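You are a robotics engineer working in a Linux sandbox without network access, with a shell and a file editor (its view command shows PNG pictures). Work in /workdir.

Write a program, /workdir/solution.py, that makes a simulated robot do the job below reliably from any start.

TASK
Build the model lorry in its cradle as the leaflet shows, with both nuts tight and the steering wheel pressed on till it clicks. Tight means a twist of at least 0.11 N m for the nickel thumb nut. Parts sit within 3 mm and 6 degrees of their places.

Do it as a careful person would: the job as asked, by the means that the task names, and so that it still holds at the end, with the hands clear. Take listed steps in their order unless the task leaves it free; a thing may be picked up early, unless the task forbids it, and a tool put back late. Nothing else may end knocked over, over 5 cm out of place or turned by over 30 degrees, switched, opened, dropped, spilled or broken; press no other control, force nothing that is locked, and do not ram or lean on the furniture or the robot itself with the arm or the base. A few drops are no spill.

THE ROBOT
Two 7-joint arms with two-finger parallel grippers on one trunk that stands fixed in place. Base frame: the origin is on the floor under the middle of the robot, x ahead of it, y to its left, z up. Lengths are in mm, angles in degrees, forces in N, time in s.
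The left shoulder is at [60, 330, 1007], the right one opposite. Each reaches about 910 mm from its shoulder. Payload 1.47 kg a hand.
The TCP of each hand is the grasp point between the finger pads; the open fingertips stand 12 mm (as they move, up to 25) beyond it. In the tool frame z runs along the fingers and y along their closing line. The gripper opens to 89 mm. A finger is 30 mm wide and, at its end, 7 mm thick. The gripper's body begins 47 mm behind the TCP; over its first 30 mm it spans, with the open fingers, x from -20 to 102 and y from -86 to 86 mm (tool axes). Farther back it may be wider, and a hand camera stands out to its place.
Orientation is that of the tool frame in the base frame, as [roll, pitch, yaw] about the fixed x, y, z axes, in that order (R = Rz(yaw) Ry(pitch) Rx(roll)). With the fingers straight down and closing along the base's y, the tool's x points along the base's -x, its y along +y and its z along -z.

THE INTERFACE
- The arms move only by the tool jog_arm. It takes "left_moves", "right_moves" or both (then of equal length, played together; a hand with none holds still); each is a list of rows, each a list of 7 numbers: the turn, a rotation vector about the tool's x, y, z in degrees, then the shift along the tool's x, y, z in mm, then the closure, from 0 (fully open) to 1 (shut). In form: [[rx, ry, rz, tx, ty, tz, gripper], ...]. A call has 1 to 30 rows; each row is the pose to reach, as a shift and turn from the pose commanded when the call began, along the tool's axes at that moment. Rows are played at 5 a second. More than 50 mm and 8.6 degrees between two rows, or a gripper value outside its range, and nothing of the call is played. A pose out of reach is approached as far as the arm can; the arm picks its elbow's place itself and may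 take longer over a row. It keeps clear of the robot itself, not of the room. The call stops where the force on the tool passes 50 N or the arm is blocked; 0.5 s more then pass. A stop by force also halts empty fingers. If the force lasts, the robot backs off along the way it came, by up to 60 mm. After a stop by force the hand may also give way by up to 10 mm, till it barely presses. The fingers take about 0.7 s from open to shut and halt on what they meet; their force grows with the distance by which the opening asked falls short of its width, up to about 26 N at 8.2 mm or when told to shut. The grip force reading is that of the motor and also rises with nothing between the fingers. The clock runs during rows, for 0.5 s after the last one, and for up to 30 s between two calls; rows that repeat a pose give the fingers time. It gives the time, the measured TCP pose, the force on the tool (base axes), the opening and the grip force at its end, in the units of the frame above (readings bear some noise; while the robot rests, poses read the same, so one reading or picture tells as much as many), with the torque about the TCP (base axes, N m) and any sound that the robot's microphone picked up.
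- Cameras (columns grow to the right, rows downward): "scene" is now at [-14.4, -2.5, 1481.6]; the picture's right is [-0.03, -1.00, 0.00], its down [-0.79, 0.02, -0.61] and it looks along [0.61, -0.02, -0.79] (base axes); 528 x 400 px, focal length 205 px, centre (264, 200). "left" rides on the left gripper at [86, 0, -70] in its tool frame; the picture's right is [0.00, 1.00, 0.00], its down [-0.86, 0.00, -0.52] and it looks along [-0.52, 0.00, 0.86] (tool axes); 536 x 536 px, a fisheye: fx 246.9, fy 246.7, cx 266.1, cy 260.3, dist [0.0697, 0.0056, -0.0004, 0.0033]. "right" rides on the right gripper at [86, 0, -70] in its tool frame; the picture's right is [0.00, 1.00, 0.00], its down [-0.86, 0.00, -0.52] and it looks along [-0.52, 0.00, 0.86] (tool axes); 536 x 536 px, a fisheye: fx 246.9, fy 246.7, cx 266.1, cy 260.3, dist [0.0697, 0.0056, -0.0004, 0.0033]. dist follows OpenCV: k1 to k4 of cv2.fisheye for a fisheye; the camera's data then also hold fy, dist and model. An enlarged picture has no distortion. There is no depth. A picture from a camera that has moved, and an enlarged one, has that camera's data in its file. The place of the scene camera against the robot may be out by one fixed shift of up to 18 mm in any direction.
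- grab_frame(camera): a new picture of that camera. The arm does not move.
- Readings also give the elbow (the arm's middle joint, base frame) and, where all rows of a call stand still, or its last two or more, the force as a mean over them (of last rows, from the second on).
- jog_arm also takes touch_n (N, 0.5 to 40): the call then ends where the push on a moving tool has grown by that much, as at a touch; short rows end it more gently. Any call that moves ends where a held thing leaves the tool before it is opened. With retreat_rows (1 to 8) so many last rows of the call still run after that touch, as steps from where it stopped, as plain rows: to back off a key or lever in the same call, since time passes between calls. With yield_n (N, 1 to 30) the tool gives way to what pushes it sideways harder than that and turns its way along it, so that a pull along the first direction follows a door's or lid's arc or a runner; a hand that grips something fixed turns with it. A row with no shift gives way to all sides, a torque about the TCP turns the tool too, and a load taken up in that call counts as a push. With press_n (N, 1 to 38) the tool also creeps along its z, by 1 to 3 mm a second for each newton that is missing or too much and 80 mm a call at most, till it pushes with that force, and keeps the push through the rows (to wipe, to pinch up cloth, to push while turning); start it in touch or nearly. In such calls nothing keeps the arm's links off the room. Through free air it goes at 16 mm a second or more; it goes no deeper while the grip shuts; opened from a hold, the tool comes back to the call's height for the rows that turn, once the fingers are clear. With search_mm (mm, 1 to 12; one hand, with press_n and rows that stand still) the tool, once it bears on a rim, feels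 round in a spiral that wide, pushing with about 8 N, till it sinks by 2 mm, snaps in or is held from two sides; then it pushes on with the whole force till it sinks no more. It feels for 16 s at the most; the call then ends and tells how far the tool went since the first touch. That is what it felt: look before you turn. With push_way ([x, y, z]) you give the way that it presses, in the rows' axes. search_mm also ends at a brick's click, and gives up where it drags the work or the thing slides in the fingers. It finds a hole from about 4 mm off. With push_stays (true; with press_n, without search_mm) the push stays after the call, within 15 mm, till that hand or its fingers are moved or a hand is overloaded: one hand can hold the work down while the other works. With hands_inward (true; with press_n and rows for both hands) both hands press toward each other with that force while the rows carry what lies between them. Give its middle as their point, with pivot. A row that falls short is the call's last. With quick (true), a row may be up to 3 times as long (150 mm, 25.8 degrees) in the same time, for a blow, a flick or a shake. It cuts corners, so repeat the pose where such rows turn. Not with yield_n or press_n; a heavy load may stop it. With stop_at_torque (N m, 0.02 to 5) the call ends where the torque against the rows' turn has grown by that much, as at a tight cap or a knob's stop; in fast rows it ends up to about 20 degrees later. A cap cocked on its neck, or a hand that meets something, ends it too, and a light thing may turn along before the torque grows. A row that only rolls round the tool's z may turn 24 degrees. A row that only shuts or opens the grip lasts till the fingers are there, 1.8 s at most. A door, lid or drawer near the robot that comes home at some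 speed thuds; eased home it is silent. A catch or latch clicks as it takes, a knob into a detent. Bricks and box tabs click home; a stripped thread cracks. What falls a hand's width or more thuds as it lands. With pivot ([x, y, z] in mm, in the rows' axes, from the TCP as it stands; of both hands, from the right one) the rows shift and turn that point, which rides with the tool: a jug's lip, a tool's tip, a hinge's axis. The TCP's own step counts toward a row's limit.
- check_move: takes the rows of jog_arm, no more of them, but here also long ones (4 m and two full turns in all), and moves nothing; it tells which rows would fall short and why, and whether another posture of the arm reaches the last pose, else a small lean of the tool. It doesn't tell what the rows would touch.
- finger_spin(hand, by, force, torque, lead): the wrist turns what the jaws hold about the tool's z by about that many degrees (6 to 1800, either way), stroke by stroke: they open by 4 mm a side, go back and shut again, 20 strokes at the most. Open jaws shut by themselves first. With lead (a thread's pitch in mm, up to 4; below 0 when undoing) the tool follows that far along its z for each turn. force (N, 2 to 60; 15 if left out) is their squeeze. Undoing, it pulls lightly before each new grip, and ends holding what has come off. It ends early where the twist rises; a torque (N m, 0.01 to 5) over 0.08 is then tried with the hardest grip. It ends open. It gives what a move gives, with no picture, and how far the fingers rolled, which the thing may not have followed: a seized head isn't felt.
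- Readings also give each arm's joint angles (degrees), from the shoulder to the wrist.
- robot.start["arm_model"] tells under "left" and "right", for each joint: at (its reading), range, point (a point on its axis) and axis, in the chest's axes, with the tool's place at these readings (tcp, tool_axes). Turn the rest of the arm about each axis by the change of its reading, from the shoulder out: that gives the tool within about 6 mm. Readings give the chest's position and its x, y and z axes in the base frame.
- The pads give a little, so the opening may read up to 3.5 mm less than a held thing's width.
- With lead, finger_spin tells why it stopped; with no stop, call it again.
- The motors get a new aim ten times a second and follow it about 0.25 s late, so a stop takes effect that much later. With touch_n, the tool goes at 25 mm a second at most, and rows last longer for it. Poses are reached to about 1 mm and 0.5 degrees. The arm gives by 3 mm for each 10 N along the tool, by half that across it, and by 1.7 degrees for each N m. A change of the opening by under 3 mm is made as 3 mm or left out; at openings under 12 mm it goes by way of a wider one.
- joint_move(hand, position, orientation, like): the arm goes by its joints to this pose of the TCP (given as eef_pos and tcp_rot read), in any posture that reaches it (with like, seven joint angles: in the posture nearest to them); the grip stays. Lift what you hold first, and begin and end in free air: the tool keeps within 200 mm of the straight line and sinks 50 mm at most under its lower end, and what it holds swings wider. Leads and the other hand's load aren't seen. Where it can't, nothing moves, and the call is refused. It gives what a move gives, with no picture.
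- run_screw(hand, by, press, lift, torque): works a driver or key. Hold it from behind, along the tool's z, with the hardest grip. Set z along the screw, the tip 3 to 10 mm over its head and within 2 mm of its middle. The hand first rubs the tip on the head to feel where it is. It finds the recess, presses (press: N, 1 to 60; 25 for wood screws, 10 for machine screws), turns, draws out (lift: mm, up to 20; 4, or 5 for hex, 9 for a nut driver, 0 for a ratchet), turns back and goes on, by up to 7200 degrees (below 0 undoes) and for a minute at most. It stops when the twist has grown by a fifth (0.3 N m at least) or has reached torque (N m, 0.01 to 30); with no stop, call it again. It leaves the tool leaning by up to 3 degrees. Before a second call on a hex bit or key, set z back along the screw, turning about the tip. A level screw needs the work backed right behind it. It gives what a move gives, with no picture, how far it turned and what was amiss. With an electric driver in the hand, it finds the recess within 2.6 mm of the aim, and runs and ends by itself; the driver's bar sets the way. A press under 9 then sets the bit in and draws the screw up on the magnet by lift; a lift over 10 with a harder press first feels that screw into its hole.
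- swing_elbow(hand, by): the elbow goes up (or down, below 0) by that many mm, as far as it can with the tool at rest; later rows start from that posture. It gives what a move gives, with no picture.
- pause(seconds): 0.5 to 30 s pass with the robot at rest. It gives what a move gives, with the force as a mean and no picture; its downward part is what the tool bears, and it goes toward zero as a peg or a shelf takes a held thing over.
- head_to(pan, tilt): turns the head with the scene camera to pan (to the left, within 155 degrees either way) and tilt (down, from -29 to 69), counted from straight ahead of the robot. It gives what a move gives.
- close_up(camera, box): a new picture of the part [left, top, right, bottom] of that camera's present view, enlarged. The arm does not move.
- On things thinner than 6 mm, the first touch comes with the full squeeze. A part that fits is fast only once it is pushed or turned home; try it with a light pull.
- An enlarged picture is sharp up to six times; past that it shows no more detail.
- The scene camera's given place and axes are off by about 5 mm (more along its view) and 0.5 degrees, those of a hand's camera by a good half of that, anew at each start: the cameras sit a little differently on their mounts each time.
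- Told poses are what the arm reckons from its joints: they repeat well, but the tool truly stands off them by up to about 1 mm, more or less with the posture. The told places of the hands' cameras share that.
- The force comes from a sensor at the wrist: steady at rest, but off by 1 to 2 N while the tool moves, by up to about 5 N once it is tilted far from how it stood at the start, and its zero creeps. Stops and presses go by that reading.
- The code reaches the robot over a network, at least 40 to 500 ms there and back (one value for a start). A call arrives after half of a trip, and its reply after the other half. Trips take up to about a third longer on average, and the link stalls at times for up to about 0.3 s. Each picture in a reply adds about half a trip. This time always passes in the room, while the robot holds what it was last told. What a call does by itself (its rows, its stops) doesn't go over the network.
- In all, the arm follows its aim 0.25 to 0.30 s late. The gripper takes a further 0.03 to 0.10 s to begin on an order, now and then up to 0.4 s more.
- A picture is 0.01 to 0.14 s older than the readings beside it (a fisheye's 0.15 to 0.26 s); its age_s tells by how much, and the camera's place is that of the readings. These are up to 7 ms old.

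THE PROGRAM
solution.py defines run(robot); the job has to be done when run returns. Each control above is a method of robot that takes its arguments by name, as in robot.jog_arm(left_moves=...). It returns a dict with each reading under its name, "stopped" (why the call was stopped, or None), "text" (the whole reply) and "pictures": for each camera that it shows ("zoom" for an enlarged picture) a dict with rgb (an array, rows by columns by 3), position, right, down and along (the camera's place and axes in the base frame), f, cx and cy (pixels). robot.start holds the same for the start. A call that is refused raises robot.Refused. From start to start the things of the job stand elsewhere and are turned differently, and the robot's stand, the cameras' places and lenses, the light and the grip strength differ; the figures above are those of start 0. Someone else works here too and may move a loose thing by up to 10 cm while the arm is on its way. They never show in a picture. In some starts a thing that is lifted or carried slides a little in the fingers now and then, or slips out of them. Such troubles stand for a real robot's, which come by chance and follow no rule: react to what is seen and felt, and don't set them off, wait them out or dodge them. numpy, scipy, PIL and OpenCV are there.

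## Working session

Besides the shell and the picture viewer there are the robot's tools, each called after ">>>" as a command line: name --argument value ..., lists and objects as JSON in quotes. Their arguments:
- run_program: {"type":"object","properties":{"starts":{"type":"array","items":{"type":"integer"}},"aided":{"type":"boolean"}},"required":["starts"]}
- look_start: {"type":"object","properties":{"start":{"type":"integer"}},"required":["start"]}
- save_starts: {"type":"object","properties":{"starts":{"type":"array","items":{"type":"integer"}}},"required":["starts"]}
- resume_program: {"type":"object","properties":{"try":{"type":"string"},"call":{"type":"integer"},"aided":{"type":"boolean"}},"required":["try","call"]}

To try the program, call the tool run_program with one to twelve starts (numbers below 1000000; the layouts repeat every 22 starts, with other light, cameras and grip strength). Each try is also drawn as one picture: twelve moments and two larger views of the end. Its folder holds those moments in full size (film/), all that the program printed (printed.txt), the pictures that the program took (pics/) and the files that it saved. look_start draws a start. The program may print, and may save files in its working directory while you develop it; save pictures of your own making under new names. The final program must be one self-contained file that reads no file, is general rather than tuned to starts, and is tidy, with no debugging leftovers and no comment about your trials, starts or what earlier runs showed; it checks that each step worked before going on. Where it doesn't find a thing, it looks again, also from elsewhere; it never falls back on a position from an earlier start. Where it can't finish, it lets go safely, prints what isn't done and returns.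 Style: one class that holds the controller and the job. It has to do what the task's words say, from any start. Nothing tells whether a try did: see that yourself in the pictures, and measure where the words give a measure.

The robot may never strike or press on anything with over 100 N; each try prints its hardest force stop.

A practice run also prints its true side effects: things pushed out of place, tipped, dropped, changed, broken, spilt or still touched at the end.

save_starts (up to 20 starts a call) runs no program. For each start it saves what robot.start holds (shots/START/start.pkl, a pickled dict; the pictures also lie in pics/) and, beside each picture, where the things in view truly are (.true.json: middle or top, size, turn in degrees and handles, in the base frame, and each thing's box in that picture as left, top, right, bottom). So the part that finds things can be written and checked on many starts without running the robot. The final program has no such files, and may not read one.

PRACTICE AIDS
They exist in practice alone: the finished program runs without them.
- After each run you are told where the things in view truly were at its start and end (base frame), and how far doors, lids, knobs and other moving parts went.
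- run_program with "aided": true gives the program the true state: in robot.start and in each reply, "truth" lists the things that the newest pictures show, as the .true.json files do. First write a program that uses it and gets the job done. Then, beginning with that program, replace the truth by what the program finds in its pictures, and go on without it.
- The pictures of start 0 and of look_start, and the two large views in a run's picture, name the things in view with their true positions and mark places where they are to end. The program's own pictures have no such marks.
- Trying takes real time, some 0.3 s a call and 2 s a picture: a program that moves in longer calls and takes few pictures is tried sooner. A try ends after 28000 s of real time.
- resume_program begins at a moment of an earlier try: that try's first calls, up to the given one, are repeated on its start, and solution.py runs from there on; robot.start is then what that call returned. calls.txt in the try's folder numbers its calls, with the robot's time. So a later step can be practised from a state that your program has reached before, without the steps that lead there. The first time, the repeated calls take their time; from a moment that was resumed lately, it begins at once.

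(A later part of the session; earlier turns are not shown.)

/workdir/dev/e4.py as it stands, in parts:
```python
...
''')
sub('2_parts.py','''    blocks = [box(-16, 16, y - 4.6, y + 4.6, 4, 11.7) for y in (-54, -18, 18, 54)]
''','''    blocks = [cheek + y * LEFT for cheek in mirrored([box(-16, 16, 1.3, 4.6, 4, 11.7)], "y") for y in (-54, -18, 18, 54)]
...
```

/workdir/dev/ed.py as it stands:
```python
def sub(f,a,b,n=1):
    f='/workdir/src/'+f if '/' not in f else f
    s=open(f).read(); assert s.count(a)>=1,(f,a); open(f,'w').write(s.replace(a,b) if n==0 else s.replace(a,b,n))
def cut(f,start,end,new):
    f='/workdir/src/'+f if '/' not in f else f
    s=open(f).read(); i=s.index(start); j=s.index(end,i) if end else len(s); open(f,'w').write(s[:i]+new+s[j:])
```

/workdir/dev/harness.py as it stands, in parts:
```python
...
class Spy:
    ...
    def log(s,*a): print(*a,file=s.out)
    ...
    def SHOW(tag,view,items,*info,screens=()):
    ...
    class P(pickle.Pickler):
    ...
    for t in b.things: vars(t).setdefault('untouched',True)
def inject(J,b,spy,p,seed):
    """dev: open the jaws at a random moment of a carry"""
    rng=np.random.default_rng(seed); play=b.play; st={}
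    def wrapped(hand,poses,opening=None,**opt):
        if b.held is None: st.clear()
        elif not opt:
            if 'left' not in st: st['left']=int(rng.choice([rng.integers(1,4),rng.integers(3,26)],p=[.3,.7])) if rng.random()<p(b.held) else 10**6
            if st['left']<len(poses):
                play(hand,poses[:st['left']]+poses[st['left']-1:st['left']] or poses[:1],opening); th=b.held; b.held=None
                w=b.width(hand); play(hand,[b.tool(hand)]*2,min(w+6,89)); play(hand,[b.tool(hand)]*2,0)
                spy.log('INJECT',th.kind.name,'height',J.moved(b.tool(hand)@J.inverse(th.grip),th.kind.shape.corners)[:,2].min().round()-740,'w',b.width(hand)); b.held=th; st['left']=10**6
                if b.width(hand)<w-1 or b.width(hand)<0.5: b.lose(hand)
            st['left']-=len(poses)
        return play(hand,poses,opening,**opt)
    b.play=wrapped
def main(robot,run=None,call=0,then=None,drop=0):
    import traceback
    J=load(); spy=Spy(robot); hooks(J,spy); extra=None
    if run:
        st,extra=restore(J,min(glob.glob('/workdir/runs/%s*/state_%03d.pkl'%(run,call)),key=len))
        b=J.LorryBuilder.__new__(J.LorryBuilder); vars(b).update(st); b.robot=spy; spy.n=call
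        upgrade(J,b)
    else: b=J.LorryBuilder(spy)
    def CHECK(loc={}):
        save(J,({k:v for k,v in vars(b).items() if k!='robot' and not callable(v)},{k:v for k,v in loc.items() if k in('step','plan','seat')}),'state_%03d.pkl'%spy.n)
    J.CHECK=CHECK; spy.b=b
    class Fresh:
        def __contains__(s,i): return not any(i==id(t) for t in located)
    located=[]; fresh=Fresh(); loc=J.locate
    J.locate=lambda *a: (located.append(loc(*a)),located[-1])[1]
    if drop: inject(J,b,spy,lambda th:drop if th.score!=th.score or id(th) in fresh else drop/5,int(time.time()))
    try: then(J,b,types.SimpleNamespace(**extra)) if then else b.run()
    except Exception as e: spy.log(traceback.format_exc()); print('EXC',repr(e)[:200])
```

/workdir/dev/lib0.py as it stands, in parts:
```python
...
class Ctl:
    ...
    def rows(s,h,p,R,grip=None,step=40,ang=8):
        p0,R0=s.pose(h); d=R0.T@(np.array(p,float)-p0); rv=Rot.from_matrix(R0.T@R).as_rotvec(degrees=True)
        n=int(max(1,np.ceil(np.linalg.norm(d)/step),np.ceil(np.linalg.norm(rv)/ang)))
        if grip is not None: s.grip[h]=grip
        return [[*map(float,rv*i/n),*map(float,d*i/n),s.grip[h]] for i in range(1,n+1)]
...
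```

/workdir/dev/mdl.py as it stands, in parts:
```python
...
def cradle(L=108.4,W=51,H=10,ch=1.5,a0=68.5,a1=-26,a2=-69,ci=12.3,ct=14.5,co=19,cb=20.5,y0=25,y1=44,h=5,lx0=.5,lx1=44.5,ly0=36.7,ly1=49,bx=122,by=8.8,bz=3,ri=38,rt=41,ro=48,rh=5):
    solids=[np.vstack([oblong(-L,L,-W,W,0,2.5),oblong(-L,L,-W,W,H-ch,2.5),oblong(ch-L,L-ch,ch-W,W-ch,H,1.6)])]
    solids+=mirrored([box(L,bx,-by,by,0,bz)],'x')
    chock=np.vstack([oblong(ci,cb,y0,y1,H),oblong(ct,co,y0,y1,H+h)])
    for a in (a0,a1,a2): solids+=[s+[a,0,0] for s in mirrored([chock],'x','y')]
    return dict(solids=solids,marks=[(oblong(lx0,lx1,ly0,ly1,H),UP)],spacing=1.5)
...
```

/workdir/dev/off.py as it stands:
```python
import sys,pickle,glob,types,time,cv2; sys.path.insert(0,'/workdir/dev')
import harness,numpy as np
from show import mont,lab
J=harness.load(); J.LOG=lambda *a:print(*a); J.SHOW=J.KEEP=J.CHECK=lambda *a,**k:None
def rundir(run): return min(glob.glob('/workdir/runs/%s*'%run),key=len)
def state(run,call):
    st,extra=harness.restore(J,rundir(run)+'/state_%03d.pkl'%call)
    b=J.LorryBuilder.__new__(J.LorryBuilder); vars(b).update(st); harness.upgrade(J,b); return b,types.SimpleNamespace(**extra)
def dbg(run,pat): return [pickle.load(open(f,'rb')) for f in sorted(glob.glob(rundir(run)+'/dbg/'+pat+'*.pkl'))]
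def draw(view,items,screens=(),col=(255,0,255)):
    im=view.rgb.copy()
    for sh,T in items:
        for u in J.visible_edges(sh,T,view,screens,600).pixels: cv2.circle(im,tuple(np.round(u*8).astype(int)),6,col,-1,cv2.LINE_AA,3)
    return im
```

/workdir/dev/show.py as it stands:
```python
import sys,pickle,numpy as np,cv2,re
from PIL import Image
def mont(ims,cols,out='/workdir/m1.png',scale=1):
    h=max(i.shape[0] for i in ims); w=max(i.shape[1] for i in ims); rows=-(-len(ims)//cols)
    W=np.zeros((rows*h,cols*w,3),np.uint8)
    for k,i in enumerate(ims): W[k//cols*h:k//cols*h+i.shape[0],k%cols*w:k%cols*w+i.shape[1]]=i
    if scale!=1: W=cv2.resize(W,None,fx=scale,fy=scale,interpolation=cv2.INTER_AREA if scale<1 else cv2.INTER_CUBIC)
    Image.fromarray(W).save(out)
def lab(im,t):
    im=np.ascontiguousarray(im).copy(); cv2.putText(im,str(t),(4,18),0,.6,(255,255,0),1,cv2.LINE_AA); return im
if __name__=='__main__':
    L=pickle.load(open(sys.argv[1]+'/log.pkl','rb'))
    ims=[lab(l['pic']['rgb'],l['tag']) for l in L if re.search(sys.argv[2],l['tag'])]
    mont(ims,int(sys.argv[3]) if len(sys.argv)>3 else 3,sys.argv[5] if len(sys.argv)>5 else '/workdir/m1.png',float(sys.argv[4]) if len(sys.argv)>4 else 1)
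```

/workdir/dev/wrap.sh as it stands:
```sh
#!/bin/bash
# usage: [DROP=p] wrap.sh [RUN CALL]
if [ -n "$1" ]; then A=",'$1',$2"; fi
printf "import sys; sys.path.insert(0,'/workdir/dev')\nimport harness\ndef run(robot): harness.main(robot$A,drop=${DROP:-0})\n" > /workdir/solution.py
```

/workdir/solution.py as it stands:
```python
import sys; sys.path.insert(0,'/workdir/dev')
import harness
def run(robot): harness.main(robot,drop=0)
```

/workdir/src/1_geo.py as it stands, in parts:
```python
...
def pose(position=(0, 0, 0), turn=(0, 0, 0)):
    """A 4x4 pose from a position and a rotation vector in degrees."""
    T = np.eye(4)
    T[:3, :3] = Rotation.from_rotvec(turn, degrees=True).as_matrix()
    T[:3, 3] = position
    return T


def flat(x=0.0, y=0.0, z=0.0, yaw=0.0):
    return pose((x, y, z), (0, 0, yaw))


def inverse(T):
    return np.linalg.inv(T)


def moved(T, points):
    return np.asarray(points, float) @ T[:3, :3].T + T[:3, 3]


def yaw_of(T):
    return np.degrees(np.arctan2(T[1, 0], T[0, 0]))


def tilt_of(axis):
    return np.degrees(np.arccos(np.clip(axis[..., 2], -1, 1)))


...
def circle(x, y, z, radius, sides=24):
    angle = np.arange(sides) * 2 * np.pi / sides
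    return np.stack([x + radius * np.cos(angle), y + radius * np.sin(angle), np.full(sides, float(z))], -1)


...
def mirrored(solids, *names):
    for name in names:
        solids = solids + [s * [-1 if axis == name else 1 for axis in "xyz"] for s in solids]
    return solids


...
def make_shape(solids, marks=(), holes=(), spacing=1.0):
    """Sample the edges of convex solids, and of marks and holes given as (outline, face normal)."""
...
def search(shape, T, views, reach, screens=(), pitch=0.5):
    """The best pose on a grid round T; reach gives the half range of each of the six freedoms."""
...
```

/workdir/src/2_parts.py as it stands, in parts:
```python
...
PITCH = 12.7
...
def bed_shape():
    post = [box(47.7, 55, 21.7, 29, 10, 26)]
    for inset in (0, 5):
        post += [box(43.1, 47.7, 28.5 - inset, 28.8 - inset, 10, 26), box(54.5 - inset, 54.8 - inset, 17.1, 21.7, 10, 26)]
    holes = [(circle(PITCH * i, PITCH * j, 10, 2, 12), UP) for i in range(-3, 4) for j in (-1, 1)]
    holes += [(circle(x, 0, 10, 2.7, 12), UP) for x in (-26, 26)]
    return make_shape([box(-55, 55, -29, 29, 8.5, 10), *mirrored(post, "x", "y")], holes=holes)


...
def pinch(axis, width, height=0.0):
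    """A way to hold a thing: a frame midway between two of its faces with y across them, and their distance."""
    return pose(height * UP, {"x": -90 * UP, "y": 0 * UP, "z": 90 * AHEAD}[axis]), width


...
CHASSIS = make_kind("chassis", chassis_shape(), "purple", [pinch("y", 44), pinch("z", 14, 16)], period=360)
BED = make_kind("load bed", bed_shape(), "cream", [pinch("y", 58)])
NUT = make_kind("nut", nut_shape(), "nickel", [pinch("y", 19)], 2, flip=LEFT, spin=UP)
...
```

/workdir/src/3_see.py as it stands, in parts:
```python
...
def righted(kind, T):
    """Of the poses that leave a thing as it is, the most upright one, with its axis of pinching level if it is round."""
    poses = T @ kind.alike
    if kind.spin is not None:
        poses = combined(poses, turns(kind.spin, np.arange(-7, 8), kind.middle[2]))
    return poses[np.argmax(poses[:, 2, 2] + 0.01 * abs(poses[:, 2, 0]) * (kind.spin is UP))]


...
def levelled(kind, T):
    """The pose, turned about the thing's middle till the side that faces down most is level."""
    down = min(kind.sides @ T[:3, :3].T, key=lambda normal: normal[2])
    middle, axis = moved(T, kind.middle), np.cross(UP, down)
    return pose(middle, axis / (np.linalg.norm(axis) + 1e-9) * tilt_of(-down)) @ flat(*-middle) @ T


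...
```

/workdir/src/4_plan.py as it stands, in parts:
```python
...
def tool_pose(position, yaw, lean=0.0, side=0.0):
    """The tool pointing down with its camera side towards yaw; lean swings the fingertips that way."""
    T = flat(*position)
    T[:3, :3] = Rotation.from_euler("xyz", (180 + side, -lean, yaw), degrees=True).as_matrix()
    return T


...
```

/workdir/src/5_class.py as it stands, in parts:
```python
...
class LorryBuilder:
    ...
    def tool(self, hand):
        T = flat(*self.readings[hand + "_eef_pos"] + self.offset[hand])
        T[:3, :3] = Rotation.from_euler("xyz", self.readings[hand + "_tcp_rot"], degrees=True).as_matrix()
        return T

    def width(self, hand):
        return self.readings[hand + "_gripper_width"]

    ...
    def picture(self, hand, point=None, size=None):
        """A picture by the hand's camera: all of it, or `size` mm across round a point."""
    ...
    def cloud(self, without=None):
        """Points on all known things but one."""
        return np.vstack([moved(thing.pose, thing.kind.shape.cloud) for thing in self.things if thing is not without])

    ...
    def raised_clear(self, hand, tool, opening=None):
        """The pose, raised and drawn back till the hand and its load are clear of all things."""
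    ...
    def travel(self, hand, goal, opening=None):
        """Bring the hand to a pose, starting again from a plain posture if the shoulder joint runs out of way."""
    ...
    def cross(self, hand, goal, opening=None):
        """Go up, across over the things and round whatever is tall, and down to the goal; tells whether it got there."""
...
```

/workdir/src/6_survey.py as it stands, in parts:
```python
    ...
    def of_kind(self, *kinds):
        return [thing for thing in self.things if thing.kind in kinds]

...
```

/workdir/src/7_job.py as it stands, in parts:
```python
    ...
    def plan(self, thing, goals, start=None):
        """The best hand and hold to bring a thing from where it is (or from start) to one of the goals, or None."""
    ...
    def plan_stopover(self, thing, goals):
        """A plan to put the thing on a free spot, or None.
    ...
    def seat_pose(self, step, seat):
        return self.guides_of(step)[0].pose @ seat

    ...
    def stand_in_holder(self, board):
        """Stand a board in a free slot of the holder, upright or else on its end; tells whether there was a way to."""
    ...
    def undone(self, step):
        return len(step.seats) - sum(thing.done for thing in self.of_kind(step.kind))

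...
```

```bash
cd /workdir/dev && cat > cover.py <<'EOF'
from off import *
import re
from multiprocessing import Pool
J.LOG=lambda *a:None
def states(run):
    out={}
    for f in sorted(glob.glob(rundir(run)+'/state_*.pkl')):
        n=int(f[-7:-4]); b,x=state(run,n)
        if b.cradle is None or b.held is not None or not len(b.free_top): continue
        st=next((s for s in J.LEAFLET if b.undone(s)),None)
        if st and any(t.seat is None for t in b.of_kind(st.kind)): out[st.kind.name]=n
    return out
def lay(kind,T,spot): return J.flat(*spot-np.r_[J.moved(T,kind.middle)[:2],J.moved(T,kind.shape.corners)[:,2].min()])@T
def fall(kind,T):
    # roll on the hull till the middle is over a side
    from scipy.spatial import ConvexHull
    eq=ConvexHull(kind.shape.corners).equations; c=kind.shape.cloud.mean(0); P=kind.shape.corners-c
    d=-T[2,:3]; rng=np.random.default_rng(0)
    for s in (0.05,)*60+(0.01,)*30:
        ds=d+rng.normal(size=(30,3))*s; ds=np.vstack([d,ds/np.linalg.norm(ds,axis=1,keepdims=True)]); d=ds[(ds@P.T).max(1).argmin()]
    w=T[:3,:3]@d; ax=np.cross(J.UP,w); R=J.pose((0,0,0),ax/(np.linalg.norm(ax)+1e-9)*J.tilt_of(-w))
    return J.righted(kind,lay(kind,J.levelled(kind,R@T),np.r_[J.moved(T,kind.middle)[:2],LEVEL[0]]))
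LEVEL=[740]
def chain(a):
    run,call,name,side,seed=a; rng=np.random.default_rng(seed); t0=time.time()
    b,_=state(run,call); st=next(s for s in J.LEAFLET if s.kind.name==name); kind=st.kind; LEVEL[0]=b.level
    th=next(t for t in b.of_kind(kind) if t.seat is None); th.untouched=False
    ax=np.cross(side,-J.UP); ang=J.tilt_of(-side); ax=ax/np.linalg.norm(ax) if np.linalg.norm(ax)>1e-6 else J.AHEAD
    T=J.flat(yaw=rng.uniform(0,360))@J.pose((0,0,0),ax*ang); cl=J.cKDTree(np.vstack([b.cloud(th),b.others])[:,:2])
    while True:
        spot=b.cradle.pose[:3,3]+np.r_[rng.uniform(-190,190,2),0]; P=lay(kind,T,spot)
        if cl.query(J.moved(P,kind.shape.cloud[::5])[:,:2])[0].min()>1 and np.linalg.norm(b.free_top-spot,axis=1).min()<70: break
    th.pose=J.righted(kind,P); out='%s t%d @%s:'%(name,ang,J.moved(J.inverse(b.cradle.pose),spot)[:2].round().astype(int))
    goals=[b.seat_pose(st,s) for s in st.seats if not any(s is t.seat for t in b.things)]
    class Done(Exception): pass
    for i in range(6):
        p=b.plan(th,goals)
        if p: return out+' SEAT c%.0f w%d (%ds)'%(p.cost,p.width,time.time()-t0)
        if kind in J.BOARDS:
            def pick(p): raise Done(p)
            b.pick=pick
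            try: b.stand_in_holder(th)
            except Done as e:
                p=e.args[0]; th.pose=J.righted(kind,p.goals[p.goal]@p.turn); out+=' holder t%d c%.0f w%d'%(J.tilt_of(th.pose[:3,2]),p.cost,p.width); continue
        p=b.plan_stopover(th,goals)
        if p is None: return out+' NONE'
        G=p.goals[p.goal]@p.turn; th.pose=fall(kind,G); out+=' stop c%.0f w%d t%d>%d'%(p.cost,p.width,J.tilt_of(J.righted(kind,G)[:3,2]),J.tilt_of(th.pose[:3,2]))
    return out+' LOOP'
if __name__=='__main__':
    run=sys.argv[1]; jobs=[]
    for name,call in states(run).items():
        if not re.search(sys.argv[2],name): continue
        kind=next(s.kind for s in J.LEAFLET if s.kind.name==name); seen=[]
        for side in kind.sides:
            ax=np.cross(side,-J.UP); T=J.pose((0,0,0),(ax/np.linalg.norm(ax) if np.linalg.norm(ax)>1e-6 else J.AHEAD)*J.tilt_of(-side))
            F=fall(kind,T); key=np.r_[J.tilt_of(F[:3,2]),abs(F[2,0])*50*(kind.spin is not J.UP),abs(F[2,1])*50*(kind.spin is not J.UP)]
            if all(np.linalg.norm(key-k)>5 for k in seen): seen.append(key); jobs+=[(run,call,name,-F[2,:3],len(jobs)*7+i) for i in range(int(sys.argv[3]))]
    with Pool(2) as p:
        for r in p.imap(chain,jobs): print(r,flush=True)
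EOF
time OMP_NUM_THREADS=1 OPENBLAS_NUM_THREADS=1 timeout 570 python3 cover.py 047_start10 . 2
```

```text
wheel set t0 @[-174   88]: SEAT c2 w4 (0s)
wheel set t0 @[-136 -171]: SEAT c5 w4 (1s)
wheel set t30 @[ 56 166]: SEAT c3 w4 (0s)
wheel set t30 @[ 28 173]: SEAT c4 w4 (0s)
wheel set t15 @[143  64]: SEAT c2 w4 (0s)
wheel set t15 @[-141   90]: SEAT c2 w4 (0s)
wheel set t45 @[-154  -75]: SEAT c2 w4 (0s)
wheel set t45 @[ 96 104]: SEAT c2 w4 (0s)
wheel set t60 @[183 183]: SEAT c3 w4 (0s)
wheel set t60 @[-119   62]: SEAT c3 w4 (0s)
wheel set t75 @[  91 -177]: SEAT c6 w4 (1s)
wheel set t75 @[ 35 113]: SEAT c10 w4 (3s)
wheel set t89 @[  94 -152]: stop c10 w4 t0>0 SEAT c2 w4 (14s)
wheel set t89 @[145   8]: SEAT c12 w4 (3s)
chassis t124 @[-163 -133]: NONE
chassis t124 @[-76 175]: stop c11 w14 t34>0 SEAT c3 w44 (2s)
chassis t0 @[-160  184]: SEAT c4 w44 (0s)
chassis t0 @[-172  126]: SEAT c3 w44 (0s)
chassis t89 @[121 151]: stop c7 w14 t34>0 SEAT c3 w44 (1s)
chassis t89 @[159 171]: stop c7 w14 t34>0 SEAT c3 w44 (1s)
load bed t0 @[-126  107]: SEAT c7 w58 (0s)
load bed t0 @[ 15 121]: SEAT c7 w58 (0s)
load bed t89 @[155 114]: SEAT c11 w58 (0s)
load bed t89 @[-159 -105]: SEAT c14 w58 (0s)
load bed t89 @[121 175]: NONE
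load bed t89 @[108 112]: NONE
load bed t180 @[103  90]: stop c16 w58 t61>0 SEAT c7 w58 (2s)
load bed t180 @[103 160]: stop c18 w58 t48>0 SEAT c8 w58 (1s)
nut t89 @[-148 -162]: stop c16 w19 t20>0 SEAT c6 w19 (8s)
nut t89 @[ 114 -109]: stop c11 w19 t20>0 SEAT c5 w19 (9s)
nut t0 @[-32 -70]: SEAT c5 w19 (0s)
nut t0 @[ 163 -188]: SEAT c6 w19 (0s)
end board t0 @[44 94]: SEAT c2 w1 (0s)
end board t0 @[189  25]: SEAT c3 w1 (0s)
end board t89 @[ 172 -135]: SEAT c23 w41 (0s)
end board t89 @[81 98]: SEAT c23 w41 (0s)
side board t0 @[-167  107]: SEAT c3 w1 (1s)
side board t0 @[-159  -52]: SEAT c2 w1 (1s)
side board t89 @[-63  90]: holder t89 c22 w28 SEAT c10 w1 (1s)
side board t89 @[ 14 181]: holder t89 c24 w28 SEAT c10 w1 (1s)
seat t121 @[102 -87]: stop c13 w32 t34>121 stop c18 w32 t20>0 SEAT c4 w32 (1s)
seat t121 @[133 -71]: stop c14 w32 t48>121 stop c15 w32 t34>121 stop c9 w32 t48>121 stop c18 w32 t20>0 SEAT c4 w32 (4s)
seat t89 @[187 132]: SEAT c19 w32 (0s)
seat t89 @[176 165]: SEAT c20 w32 (0s)
seat t0 @[133 -19]: SEAT c7 w32 (0s)
seat t0 @[184 166]: SEAT c6 w32 (0s)
seat t89 @[30 91]: stop c9 w12 t20>0 SEAT c4 w32 (1s)
seat t89 @[ 180 -128]: stop c10 w12 t20>0 SEAT c4 w32 (1s)
bonnet t0 @[176  65]: SEAT c2 w32 (0s)
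bonnet t0 @[105  79]: SEAT c2 w32 (0s)
bonnet t89 @[-38 -84]: stop c12 w38 t20>0 SEAT c2 w32 (7s)
bonnet t89 @[-123  187]: stop c11 w38 t0>0 SEAT c2 w32 (1s)
bonnet t137 @[-131  122]: stop c18 w38 t20>0 SEAT c2 w32 (1s)
bonnet t137 @[ 63 113]: stop c19 w38 t20>0 SEAT c2 w32 (1s)
bonnet t89 @[-135  140]: SEAT c12 w32 (0s)
bonnet t89 @[-143  -28]: SEAT c11 w32 (0s)
bonnet t180 @[157  30]: stop c14 w32 t61>90 SEAT c11 w32 (3s)
bonnet t180 @[119  82]: stop c15 w32 t61>90 SEAT c11 w32 (3s)
radiator t0 @[183 160]: SEAT c5 w36 (0s)
radiator t0 @[183  92]: SEAT c5 w36 (0s)
radiator t89 @[ 186 -169]: stop c10 w10 t0>0 SEAT c5 w36 (3s)
radiator t89 @[-87 113]: stop c9 w10 t20>0 SEAT c5 w36 (4s)
radiator t141 @[-150  -64]: stop c10 w10 t48>90 stop c10 w10 t0>0 SEAT c5 w36 (5s)
radiator t141 @[  87 -148]: stop c12 w10 t48>90 stop c10 w10 t0>0 SEAT c5 w36 (8s)
radiator t89 @[-24 148]: SEAT c14 w36 (0s)
radiator t89 @[184 126]: SEAT c13 w36 (0s)
steering wheel t52 @[-137 -181]: NONE
steering wheel t52 @[-86  80]: SEAT c16 w19 (1s)
steering wheel t0 @[185  24]: SEAT c9 w19 (0s)
steering wheel t0 @[ 24 -64]: NONE
steering wheel t179 @[115  69]: stop c15 w8 t89>52 SEAT c11 w19 (8s)
steering wheel t179 @[ -72 -174]: NONE
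cab t89 @[ 36 181]: stop c9 w40 t20>0 SEAT c2 w48 (8s)
cab t89 @[ 106 -190]: SEAT c14 w40 (0s)
cab t0 @[ -22 -161]: SEAT c11 w40 (1s)
cab t0 @[  4 185]: SEAT c5 w48 (0s)
cab t89 @[-181  157]: SEAT c11 w48 (0s)
cab t89 @[152 -52]: SEAT c11 w48 (0s)
cab t180 @[184  20]: stop c16 w48 t48>89 SEAT c12 w48 (3s)
cab t180 @[189 -43]: stop c17 w40 t48>89 stop c10 w40 t0>0 SEAT c2 w48 (5s)
roof t0 @[  8 186]: SEAT c7 w52 (0s)
roof t0 @[-145 -113]: SEAT c5 w52 (0s)
roof t179 @[-129 -129]: stop c16 w44 t76>0 SEAT c7 w44 (3s)
roof t179 @[  -7 -148]: stop c17 w44 t76>0 SEAT c5 w44 (3s)
real	2m35.490s
user	4m59.794s
sys	0m1.511s
```

```bash
cd /workdir && cat dev/then.sh; ls runs/047_start10/state_* | tr '\n' ' ' | sed 's/runs.047_start10.state_//g; s/.pkl//g'; cat > dev/exp3.py <<'EOF'
import numpy as np,cv2
def then(J,b,x):
    bed=b.of_kind(J.BED)[0]; hand='right'; m=J.moved(bed.pose,(0,0,5)); ims=[]
    for yaw in (J.yaw_of(bed.pose)+180,J.yaw_of(bed.pose)+90):
        T=J.tool_pose(m+55*J.UP+50*J.flat(yaw=yaw)[:3,0],yaw,-45)
        b.travel(hand,b.raised_clear(hand,T))
        v=b.picture(hand,m,150); J.SHOW('bed',v,[(J.BED.shape,bed.pose)])
EOF
dev/then.sh exp3 047_start10 $(ls runs/047_start10/state_* | sed -n 2p | grep -o '[0-9]*\.pkl' | cut -c1-3 | sed 's/^0*//'); cat solution.py
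```

```text
#!/bin/bash
# usage: then.sh MODULE RUN CALL
printf "import sys; sys.path.insert(0,'/workdir/dev')\nimport harness,$1\ndef run(robot): harness.main(robot,'$2',$3,$1.then)\n" > /workdir/solution.py
000 063 078 082 100 107 122 126 141 145 161 165 183 188 254 273 282 336 352 356 371 376 392 396 412 416 431 440 455 460 475 483 501 513 529 538 553 import sys; sys.path.insert(0,'/workdir/dev')
import harness,exp3
def run(robot): harness.main(robot,'047_start10',63,exp3.then)
```

>>> resume_program --try "047_start10" --call 63

```text
start 10: the program ran to its end; ended at 135 s after 8 calls; force stops 0; side effects: none; picture: runs/048_start10/film.png
truly, at the start (base frame, mm): wheel set middle [310.0, -19.0, 759.0], turned -130.0 degrees; wheel set middle [322.0, -94.0, 759.0], turned -85.0 degrees; wheel set middle [302.0, -236.0, 759.0], turned -90.0 degrees; lorry chassis middle [287.0, -381.0, 767.0], turned -109.0 degrees; brass radiator middle [522.0, -74.0, 757.0], turned -143.0 degrees; teal bonnet middle [467.0, -145.0, 755.0], turned 57.0 degrees; red seat middle [424.0, -41.0, 753.0], turned 87.0 degrees; cream cab middle [562.0, -380.0, 769.0], turned -178.0 degrees; teal cab roof middle [537.0, -258.0, 747.0], turned 89.0 degrees; load bed middle [296.0, -659.0, 753.0], turned 166.0 degrees; side board middle [445.0, -576.0, 758.0], turned -78.0 degrees; side board middle [480.0, -568.0, 758.0], turned -78.0 degrees; end board middle [515.0, -561.0, 758.0], turned -78.0 degrees; end board middle [551.0, -554.0, 758.0], turned -78.0 degrees; steering wheel middle [250.0, -98.0, 744.0], turned -47.0 degrees; nickel thumb nut middle [571.0, -317.0, 745.0], turned -18.0 degrees
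truly, at the end (base frame, mm): wheel set middle [310.0, -19.0, 759.0], turned -130.0 degrees; wheel set middle [322.0, -94.0, 759.0], turned -85.0 degrees; wheel set middle [302.0, -236.0, 759.0], turned -90.0 degrees; lorry chassis middle [287.0, -381.0, 767.0], turned -109.0 degrees; brass radiator middle [522.0, -74.0, 757.0], turned -143.0 degrees; teal bonnet middle [467.0, -145.0, 755.0], turned 57.0 degrees; red seat middle [424.0, -41.0, 753.0], turned 87.0 degrees; cream cab middle [562.0, -380.0, 769.0], turned -178.0 degrees; teal cab roof middle [537.0, -258.0, 747.0], turned 89.0 degrees; load bed middle [296.0, -659.0, 753.0], turned 166.0 degrees; side board middle [445.0, -576.0, 758.0], turned -78.0 degrees; side board middle [480.0, -568.0, 758.0], turned -78.0 degrees; end board middle [515.0, -561.0, 758.0], turned -78.0 degrees; end board middle [551.0, -554.0, 758.0], turned -78.0 degrees; steering wheel middle [250.0, -98.0, 744.0], turned -47.0 degrees; nickel thumb nut middle [571.0, -317.0, 745.0], turned -18.0 degrees
```

```bash
cd /workdir/dev && python3 - <<'EOF'
from off import *
ims=[]
for v,(T,) in dbg('048','*bed'):
    print(J.moved(J.inverse(T),v.pose[:3,3]))
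    im=np.clip(draw(v,[(J.BED.shape,T)])*1.4,0,255).astype(np.uint8); ims.append(cv2.resize(im,None,fx=1.5,fy=1.5)[200:620])
cv2.imwrite('../m1.png',np.hstack(ims)[...,::-1])
EOF
```

```text
[-148.     -7.72   70.79]
[  0.03 158.58  49.7 ]
```

View /workdir/m1.png

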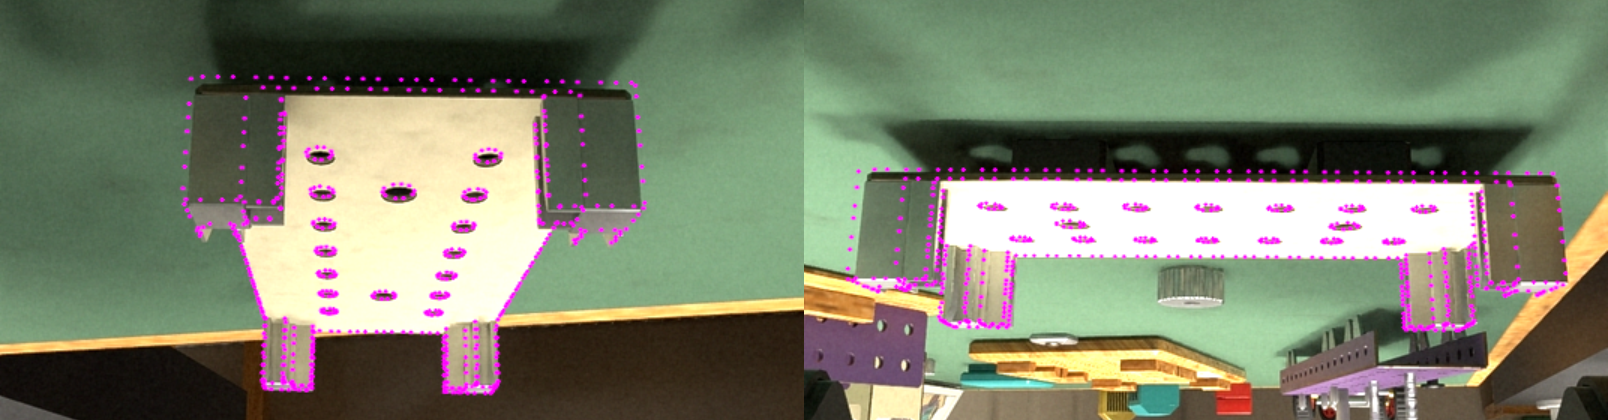

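```bash
cd /workdir/dev && cat > e5.py <<'EOF'
from ed import *
sub('2_parts.py','''    return make_shape([box(-55, 55, -29, 29, 8.5, 10), *mirrored(post, "x", "y")], holes=holes)''','''    bearers = mirrored([box(18, 34, -22, 22, 0, 8.5)], "x")
    return make_shape([box(-55, 55, -29, 29, 8.5, 10), *bearers, *mirrored(post, "x", "y")], holes=holes)''')
sub('2_parts.py','[pinch("y", 58)]','[pinch("y", 58), pinch("z", 1.5, 9.25)]')
sub('2_parts.py','''    holes = [(circle(PITCH * i, PITCH * j, 10, 2, 12), UP) for i in range(-3, 4) for j in (-1, 1)]
''','''    holes = [(circle(PITCH * i, PITCH * j, z, 2, 12), normal) for z, normal in ((10, UP), (8.5, -UP))
             for i in range(-3, 4) for j in (-1, 1)]
''')
cut('/workdir/dev/harness.py','def inject(','def main(','''def inject(J,b,spy,p,seed):
    """dev: open the jaws at a random moment of a carry, on the move"""
    rng=np.random.default_rng(seed); call=b.call; st={}
    def wrapped(name,**k):
        if b.held is None: st.clear()
        elif name=='jog_arm' and len(k)==1:
            (key,rows),=k.items(); hand=key[:-6]
            if 'left' not in st: st['left']=int(rng.choice([rng.integers(0,3),rng.integers(3,24)],p=[.25,.75])) if rng.random()<p(b.held) else 10**6
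            n=st['left']; st['left']-=len(rows)
            if n<len(rows):
                w=b.width(hand); rows=[list(r) for r in rows[:min(n+2,29)]]; rows+=[list(rows[-1])]
                for r in rows[n:]: r[6]=max(1-max(w+9,14)/89,0)
                call(name,**{key:rows}); r=call(name,**{key:[[0]*6+[1.0]]*2}); th=b.held; st['left']=10**6
                spy.log('INJECT',th.kind.name,'height',J.moved(b.tool(hand)@J.inverse(th.grip),th.kind.shape.corners)[:,2].min().round()-740,'w',b.width(hand))
                if b.width(hand)<w-1 or b.width(hand)<0.5: return {**r,'stopped':'the held thing left the tool'}
                return {**r,'stopped':None} if len(rows)>=len(k[key]) else {**r,'stopped':'injected stop'}
        return call(name,**k)
    b.call=wrapped
''')
sub('/workdir/dev/harness.py','''    J.CHECK=CHECK; spy.b=b
''','''    J.CHECK=CHECK; spy.b=b; log=J.LOG; row=[0,0]
    def LOG(*a):
        log(*a)
        if a[0]=='SETBACK':
            n=sum(t.done for t in b.things); row[:]=[row[0]+1 if n==row[1] else 1,n]
            if row[0]>7: raise RuntimeError('stuck')
    J.LOG=LOG
''')
EOF
python3 e5.py; cd ..; OMP_NUM_THREADS=1 OPENBLAS_NUM_THREADS=1 python3 dev/cover.py 047_start10 'bed' 2; DROP=0.3 dev/wrap.sh
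```

```text
load bed t0 @[-174   88]: SEAT c5 w58 (1s)
load bed t0 @[ 97 179]: SEAT c7 w58 (1s)
load bed t89 @[ 56 166]: SEAT c12 w58 (0s)
load bed t89 @[ 27 173]: SEAT c12 w58 (0s)
load bed t89 @[ 101 -146]: stop c8 w1 t34>0 SEAT c7 w58 (10s)
load bed t89 @[-141   89]: stop c7 w1 t34>0 SEAT c6 w58 (7s)
load bed t180 @[  99 -181]: stop c19 w58 t61>0 SEAT c6 w58 (2s)
load bed t180 @[-182  174]: stop c19 w58 t48>0 SEAT c6 w58 (1s)
```

>>> run_program --starts '[14,17,18,19]' --aided true

```text
start 14: the program ran to its end; ended at 770 s after 418 calls; force stops 0; side effects: none; picture: runs/049_start14/film.png
truly, at the start (base frame, mm): wheel set middle [309.0, -120.0, 759.0], turned -96.0 degrees; wheel set middle [439.0, -184.0, 759.0], turned 119.0 degrees; wheel set middle [270.0, -208.0, 759.0], turned -83.0 degrees; lorry chassis middle [320.0, -363.0, 767.0], turned -87.0 degrees; brass radiator middle [595.0, -185.0, 757.0], turned 94.0 degrees; teal bonnet middle [534.0, -266.0, 755.0], turned 153.0 degrees; red seat middle [363.0, -194.0, 753.0], turned 54.0 degrees; cream cab middle [392.0, -71.0, 769.0], turned 7.0 degrees; teal cab roof middle [533.0, -373.0, 747.0], turned -42.0 degrees; load bed middle [345.0, -618.0, 753.0], turned 103.0 degrees; side board middle [451.0, -572.0, 758.0], turned -69.0 degrees; side board middle [485.0, -559.0, 758.0], turned -69.0 degrees; end board middle [519.0, -546.0, 758.0], turned -69.0 degrees; end board middle [552.0, -533.0, 758.0], turned -69.0 degrees; steering wheel middle [562.0, -59.0, 744.0], turned -176.0 degrees; nickel thumb nut middle [333.0, -500.0, 745.0], turned 101.0 degrees
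truly, at the end (base frame, mm): wheel set middle [433.0, -287.0, 769.0], turned -90.0 degrees; wheel set middle [432.0, -381.0, 769.0], turned 90.0 degrees; wheel set middle [433.0, -424.0, 769.0], turned -90.0 degrees; lorry chassis middle [433.0, -355.0, 789.0], turned -90.0 degrees; brass radiator middle [595.0, -185.0, 757.0], turned 94.0 degrees; teal bonnet middle [534.0, -266.0, 755.0], turned 153.0 degrees; red seat middle [363.0, -194.0, 753.0], turned 54.0 degrees; cream cab middle [392.0, -71.0, 769.0], turned 7.0 degrees; teal cab roof middle [533.0, -373.0, 747.0], turned -42.0 degrees; load bed middle [433.0, -404.0, 798.0], turned 91.0 degrees; side board middle [451.0, -572.0, 758.0], turned -69.0 degrees; side board middle [485.0, -559.0, 758.0], turned -69.0 degrees; end board middle [519.0, -546.0, 758.0], turned -69.0 degrees; end board middle [552.0, -533.0, 758.0], turned -69.0 degrees; steering wheel middle [562.0, -59.0, 744.0], turned -176.0 degrees; nickel thumb nut middle [433.0, -429.0, 800.0], turned 40.0 degrees
Setback: the wheel set is not where it was.
Setback: the nut is not where it was.
Setback: the left arm was stopped on its way.
Setback: the left arm is stuck.
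Setback: the left arm is stuck.
Setback: the left arm is stuck.
Setback: the left arm is stuck.
Setback: the left arm is stuck.
Setback: the left arm is stuck.
Setback: the left arm is stuck.
EXC RuntimeError('stuck')

start 17: the program ran to its end; ended at 2454 s after 1089 calls; force stops 0; side effects: none; picture: runs/049_start17/film.png
truly, at the start (base frame, mm): wheel set middle [531.0, 126.0, 759.0], turned 31.0 degrees; wheel set middle [307.0, 15.0, 759.0], turned -149.0 degrees; wheel set middle [348.0, -96.0, 759.0], turned 46.0 degrees; lorry chassis middle [501.0, -163.0, 767.0], turned -77.0 degrees; brass radiator middle [539.0, 189.0, 757.0], turned 47.0 degrees; teal bonnet middle [531.0, 296.0, 755.0], turned -111.0 degrees; red seat middle [469.0, 168.0, 753.0], turned 29.0 degrees; cream cab middle [393.0, 46.0, 769.0], turned -21.0 degrees; teal cab roof middle [715.0, 5.0, 747.0], turned 174.0 degrees; load bed middle [766.0, -400.0, 753.0], turned -110.0 degrees; side board middle [774.0, -203.0, 758.0], turned -40.0 degrees; side board middle [797.0, -175.0, 758.0], turned -40.0 degrees; end board middle [820.0, -147.0, 758.0], turned -40.0 degrees; end board middle [843.0, -120.0, 758.0], turned -40.0 degrees; steering wheel middle [633.0, 105.0, 744.0], turned 72.0 degrees; nickel thumb nut middle [697.0, -325.0, 745.0], turned -148.0 degrees
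truly, at the end (base frame, mm): wheel set middle [611.0, -70.0, 769.0], turned 135.0 degrees; wheel set middle [641.0, -101.0, 769.0], turned 135.0 degrees; wheel set middle [545.0, -4.0, 769.0], turned 135.0 degrees; lorry chassis middle [594.0, -52.0, 789.0], turned -45.0 degrees; brass radiator middle [527.0, 16.0, 802.0], turned 135.0 degrees; teal bonnet middle [544.0, -2.0, 800.0], turned 134.0 degrees; red seat middle [581.0, -39.0, 798.0], turned -45.0 degrees; cream cab middle [572.0, -30.0, 808.0], turned 134.0 degrees; teal cab roof middle [572.0, -30.0, 838.0], turned 134.0 degrees; load bed middle [627.0, -86.0, 798.0], turned -45.0 degrees; side board middle [646.0, -67.0, 809.0], turned 135.0 degrees; side board middle [609.0, -104.0, 809.0], turned -45.0 degrees; end board middle [664.0, -123.0, 809.0], turned 45.0 degrees; end board middle [596.0, -55.0, 807.0], turned -135.0 degrees; steering wheel middle [567.0, -25.0, 812.0], turned 125.0 degrees; nickel thumb nut middle [609.0, -67.0, 800.0], turned 62.0 degrees
Setback: the nut slipped out of the fingers.
Setback: the side board slipped out of the fingers.
Setback: the side board slipped out of the fingers.
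Setback: no hold suits the side board.
Setback: the side board slipped out of the fingers.
Setback: no hold suits the side board.
Setback: the side board does not go onto its seat.
Setback: the seat slipped out of the fingers.
Setback: the steering wheel slipped out of the fingers.
The lorry is built.

start 18: the program ran to its end; ended at 2554 s after 1019 calls; force stops 0; side effects: none; picture: runs/049_start18/film.png
truly, at the start (base frame, mm): wheel set middle [417.0, -114.0, 759.0], turned -75.0 degrees; wheel set middle [282.0, -48.0, 759.0], turned -95.0 degrees; wheel set middle [276.0, -125.0, 759.0], turned -84.0 degrees; lorry chassis middle [308.0, -352.0, 767.0], turned 133.0 degrees; brass radiator middle [344.0, -176.0, 757.0], turned 5.0 degrees; teal bonnet middle [549.0, -277.0, 755.0], turned -108.0 degrees; red seat middle [302.0, -206.0, 753.0], turned -159.0 degrees; cream cab middle [555.0, -104.0, 769.0], turned -8.0 degrees; teal cab roof middle [439.0, -34.0, 747.0], turned 114.0 degrees; load bed middle [320.0, -552.0, 753.0], turned 17.0 degrees; side board middle [458.0, -524.0, 758.0], turned -91.0 degrees; side board middle [494.0, -524.0, 758.0], turned -91.0 degrees; end board middle [530.0, -525.0, 758.0], turned -91.0 degrees; end board middle [566.0, -525.0, 758.0], turned -91.0 degrees; steering wheel middle [567.0, -408.0, 744.0], turned 100.0 degrees; nickel thumb nut middle [377.0, -653.0, 745.0], turned -174.0 degrees
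truly, at the end (base frame, mm): wheel set middle [431.0, -238.0, 769.0], turned -90.0 degrees; wheel set middle [433.0, -331.0, 769.0], turned -90.0 degrees; wheel set middle [433.0, -374.0, 769.0], turned -90.0 degrees; lorry chassis middle [432.0, -305.0, 789.0], turned -89.0 degrees; brass radiator middle [344.0, -176.0, 757.0], turned 5.0 degrees; teal bonnet middle [549.0, -277.0, 755.0], turned -108.0 degrees; red seat middle [302.0, -206.0, 753.0], turned -159.0 degrees; cream cab middle [555.0, -104.0, 769.0], turned -8.0 degrees; teal cab roof middle [439.0, -34.0, 747.0], turned 114.0 degrees; load bed middle [433.0, -353.0, 798.0], turned 92.0 degrees; side board middle [459.0, -352.0, 809.0], turned -88.0 degrees; side board middle [477.0, -532.0, 750.0], turned -135.0 degrees; end board middle [434.0, -406.0, 809.0], turned -179.0 degrees; end board middle [431.0, -302.0, 809.0], turned -178.0 degrees; steering wheel middle [567.0, -408.0, 744.0], turned 100.0 degrees; nickel thumb nut middle [432.0, -328.0, 800.0], turned 170.0 degrees
Setback: the wheel set slipped out of the fingers.
Setback: the load bed slipped out of the fingers.
Setback: the load bed slipped out of the fingers.
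Setback: the end board slipped out of the fingers.
Setback: the end board slipped out of the fingers.
Setback: the fingers missed the end board.
Setback: the fingers missed the end board.
Setback: the end board slipped out of the fingers.
Setback: the end board slipped out of the fingers.
Setback: the side board is not where it was.
Setback: the side board slipped out of the fingers.
Setback: the side board is not where it was.
Setback: the side board is not where it was.
Setback: no hold suits the side board.
Setback: no hold suits the side board.
Setback: no hold suits the side board.
Setback: no hold suits the side board.
Setback: no hold suits the side board.
Setback: no hold suits the side board.
EXC RuntimeError('stuck')

start 19: the program ran to its end; ended at 1733 s after 741 calls; force stops 0; side effects: none; picture: runs/049_start19/film.png
truly, at the start (base frame, mm): wheel set middle [284.0, 177.0, 759.0], turned -52.0 degrees; wheel set middle [328.0, 116.0, 759.0], turned -42.0 degrees; wheel set middle [432.0, 327.0, 759.0], turned 1.0 degrees; lorry chassis middle [479.0, 45.0, 767.0], turned 134.0 degrees; brass radiator middle [484.0, 163.0, 757.0], turned -148.0 degrees; teal bonnet middle [433.0, 193.0, 755.0], turned 44.0 degrees; red seat middle [474.0, 227.0, 753.0], turned -50.0 degrees; cream cab middle [655.0, 163.0, 769.0], turned -83.0 degrees; teal cab roof middle [581.0, 252.0, 747.0], turned -131.0 degrees; load bed middle [665.0, -201.0, 753.0], turned -78.0 degrees; side board middle [730.0, -69.0, 758.0], turned -66.0 degrees; side board middle [763.0, -54.0, 758.0], turned -66.0 degrees; end board middle [796.0, -40.0, 758.0], turned -66.0 degrees; end board middle [829.0, -25.0, 758.0], turned -66.0 degrees; steering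 wheel middle [692.0, 112.0, 744.0], turned -104.0 degrees; nickel thumb nut middle [558.0, -113.0, 745.0], turned -155.0 degrees
truly, at the end (base frame, mm): wheel set middle [611.0, 70.0, 769.0], turned -45.0 degrees; wheel set middle [545.0, 137.0, 769.0], turned -45.0 degrees; wheel set middle [641.0, 40.0, 769.0], turned 135.0 degrees; lorry chassis middle [592.0, 89.0, 789.0], turned -45.0 degrees; brass radiator middle [484.0, 163.0, 757.0], turned -148.0 degrees; teal bonnet middle [433.0, 193.0, 755.0], turned 44.0 degrees; red seat middle [474.0, 227.0, 753.0], turned -50.0 degrees; cream cab middle [655.0, 163.0, 769.0], turned -83.0 degrees; teal cab roof middle [581.0, 252.0, 747.0], turned -131.0 degrees; load bed middle [626.0, 54.0, 798.0], turned -45.0 degrees; side board middle [644.0, 73.0, 809.0], turned -45.0 degrees; side board middle [530.0, -6.0, 741.0], turned -50.0 degrees; end board middle [589.0, 91.0, 809.0], turned 45.0 degrees; end board middle [662.0, 17.0, 809.0], turned -135.0 degrees; steering wheel middle [692.0, 112.0, 744.0], turned -104.0 degrees; nickel thumb nut middle [608.0, 73.0, 800.0], turned -136.0 degrees
Setback: the wheel set slipped out of the fingers.
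Setback: the nut slipped out of the fingers.
Setback: the nut slipped out of the fingers.
Setback: the end board slipped out of the fingers.
Setback: the end board slipped out of the fingers.
Setback: the side board slipped out of the fingers.
Setback: no hold suits the side board.
Setback: no hold suits the side board.
Setback: no hold suits the side board.
Setback: no hold suits the side board.
Setback: no hold suits the side board.
Setback: no hold suits the side board.
Setback: no hold suits the side board.
EXC RuntimeError('stuck')
```

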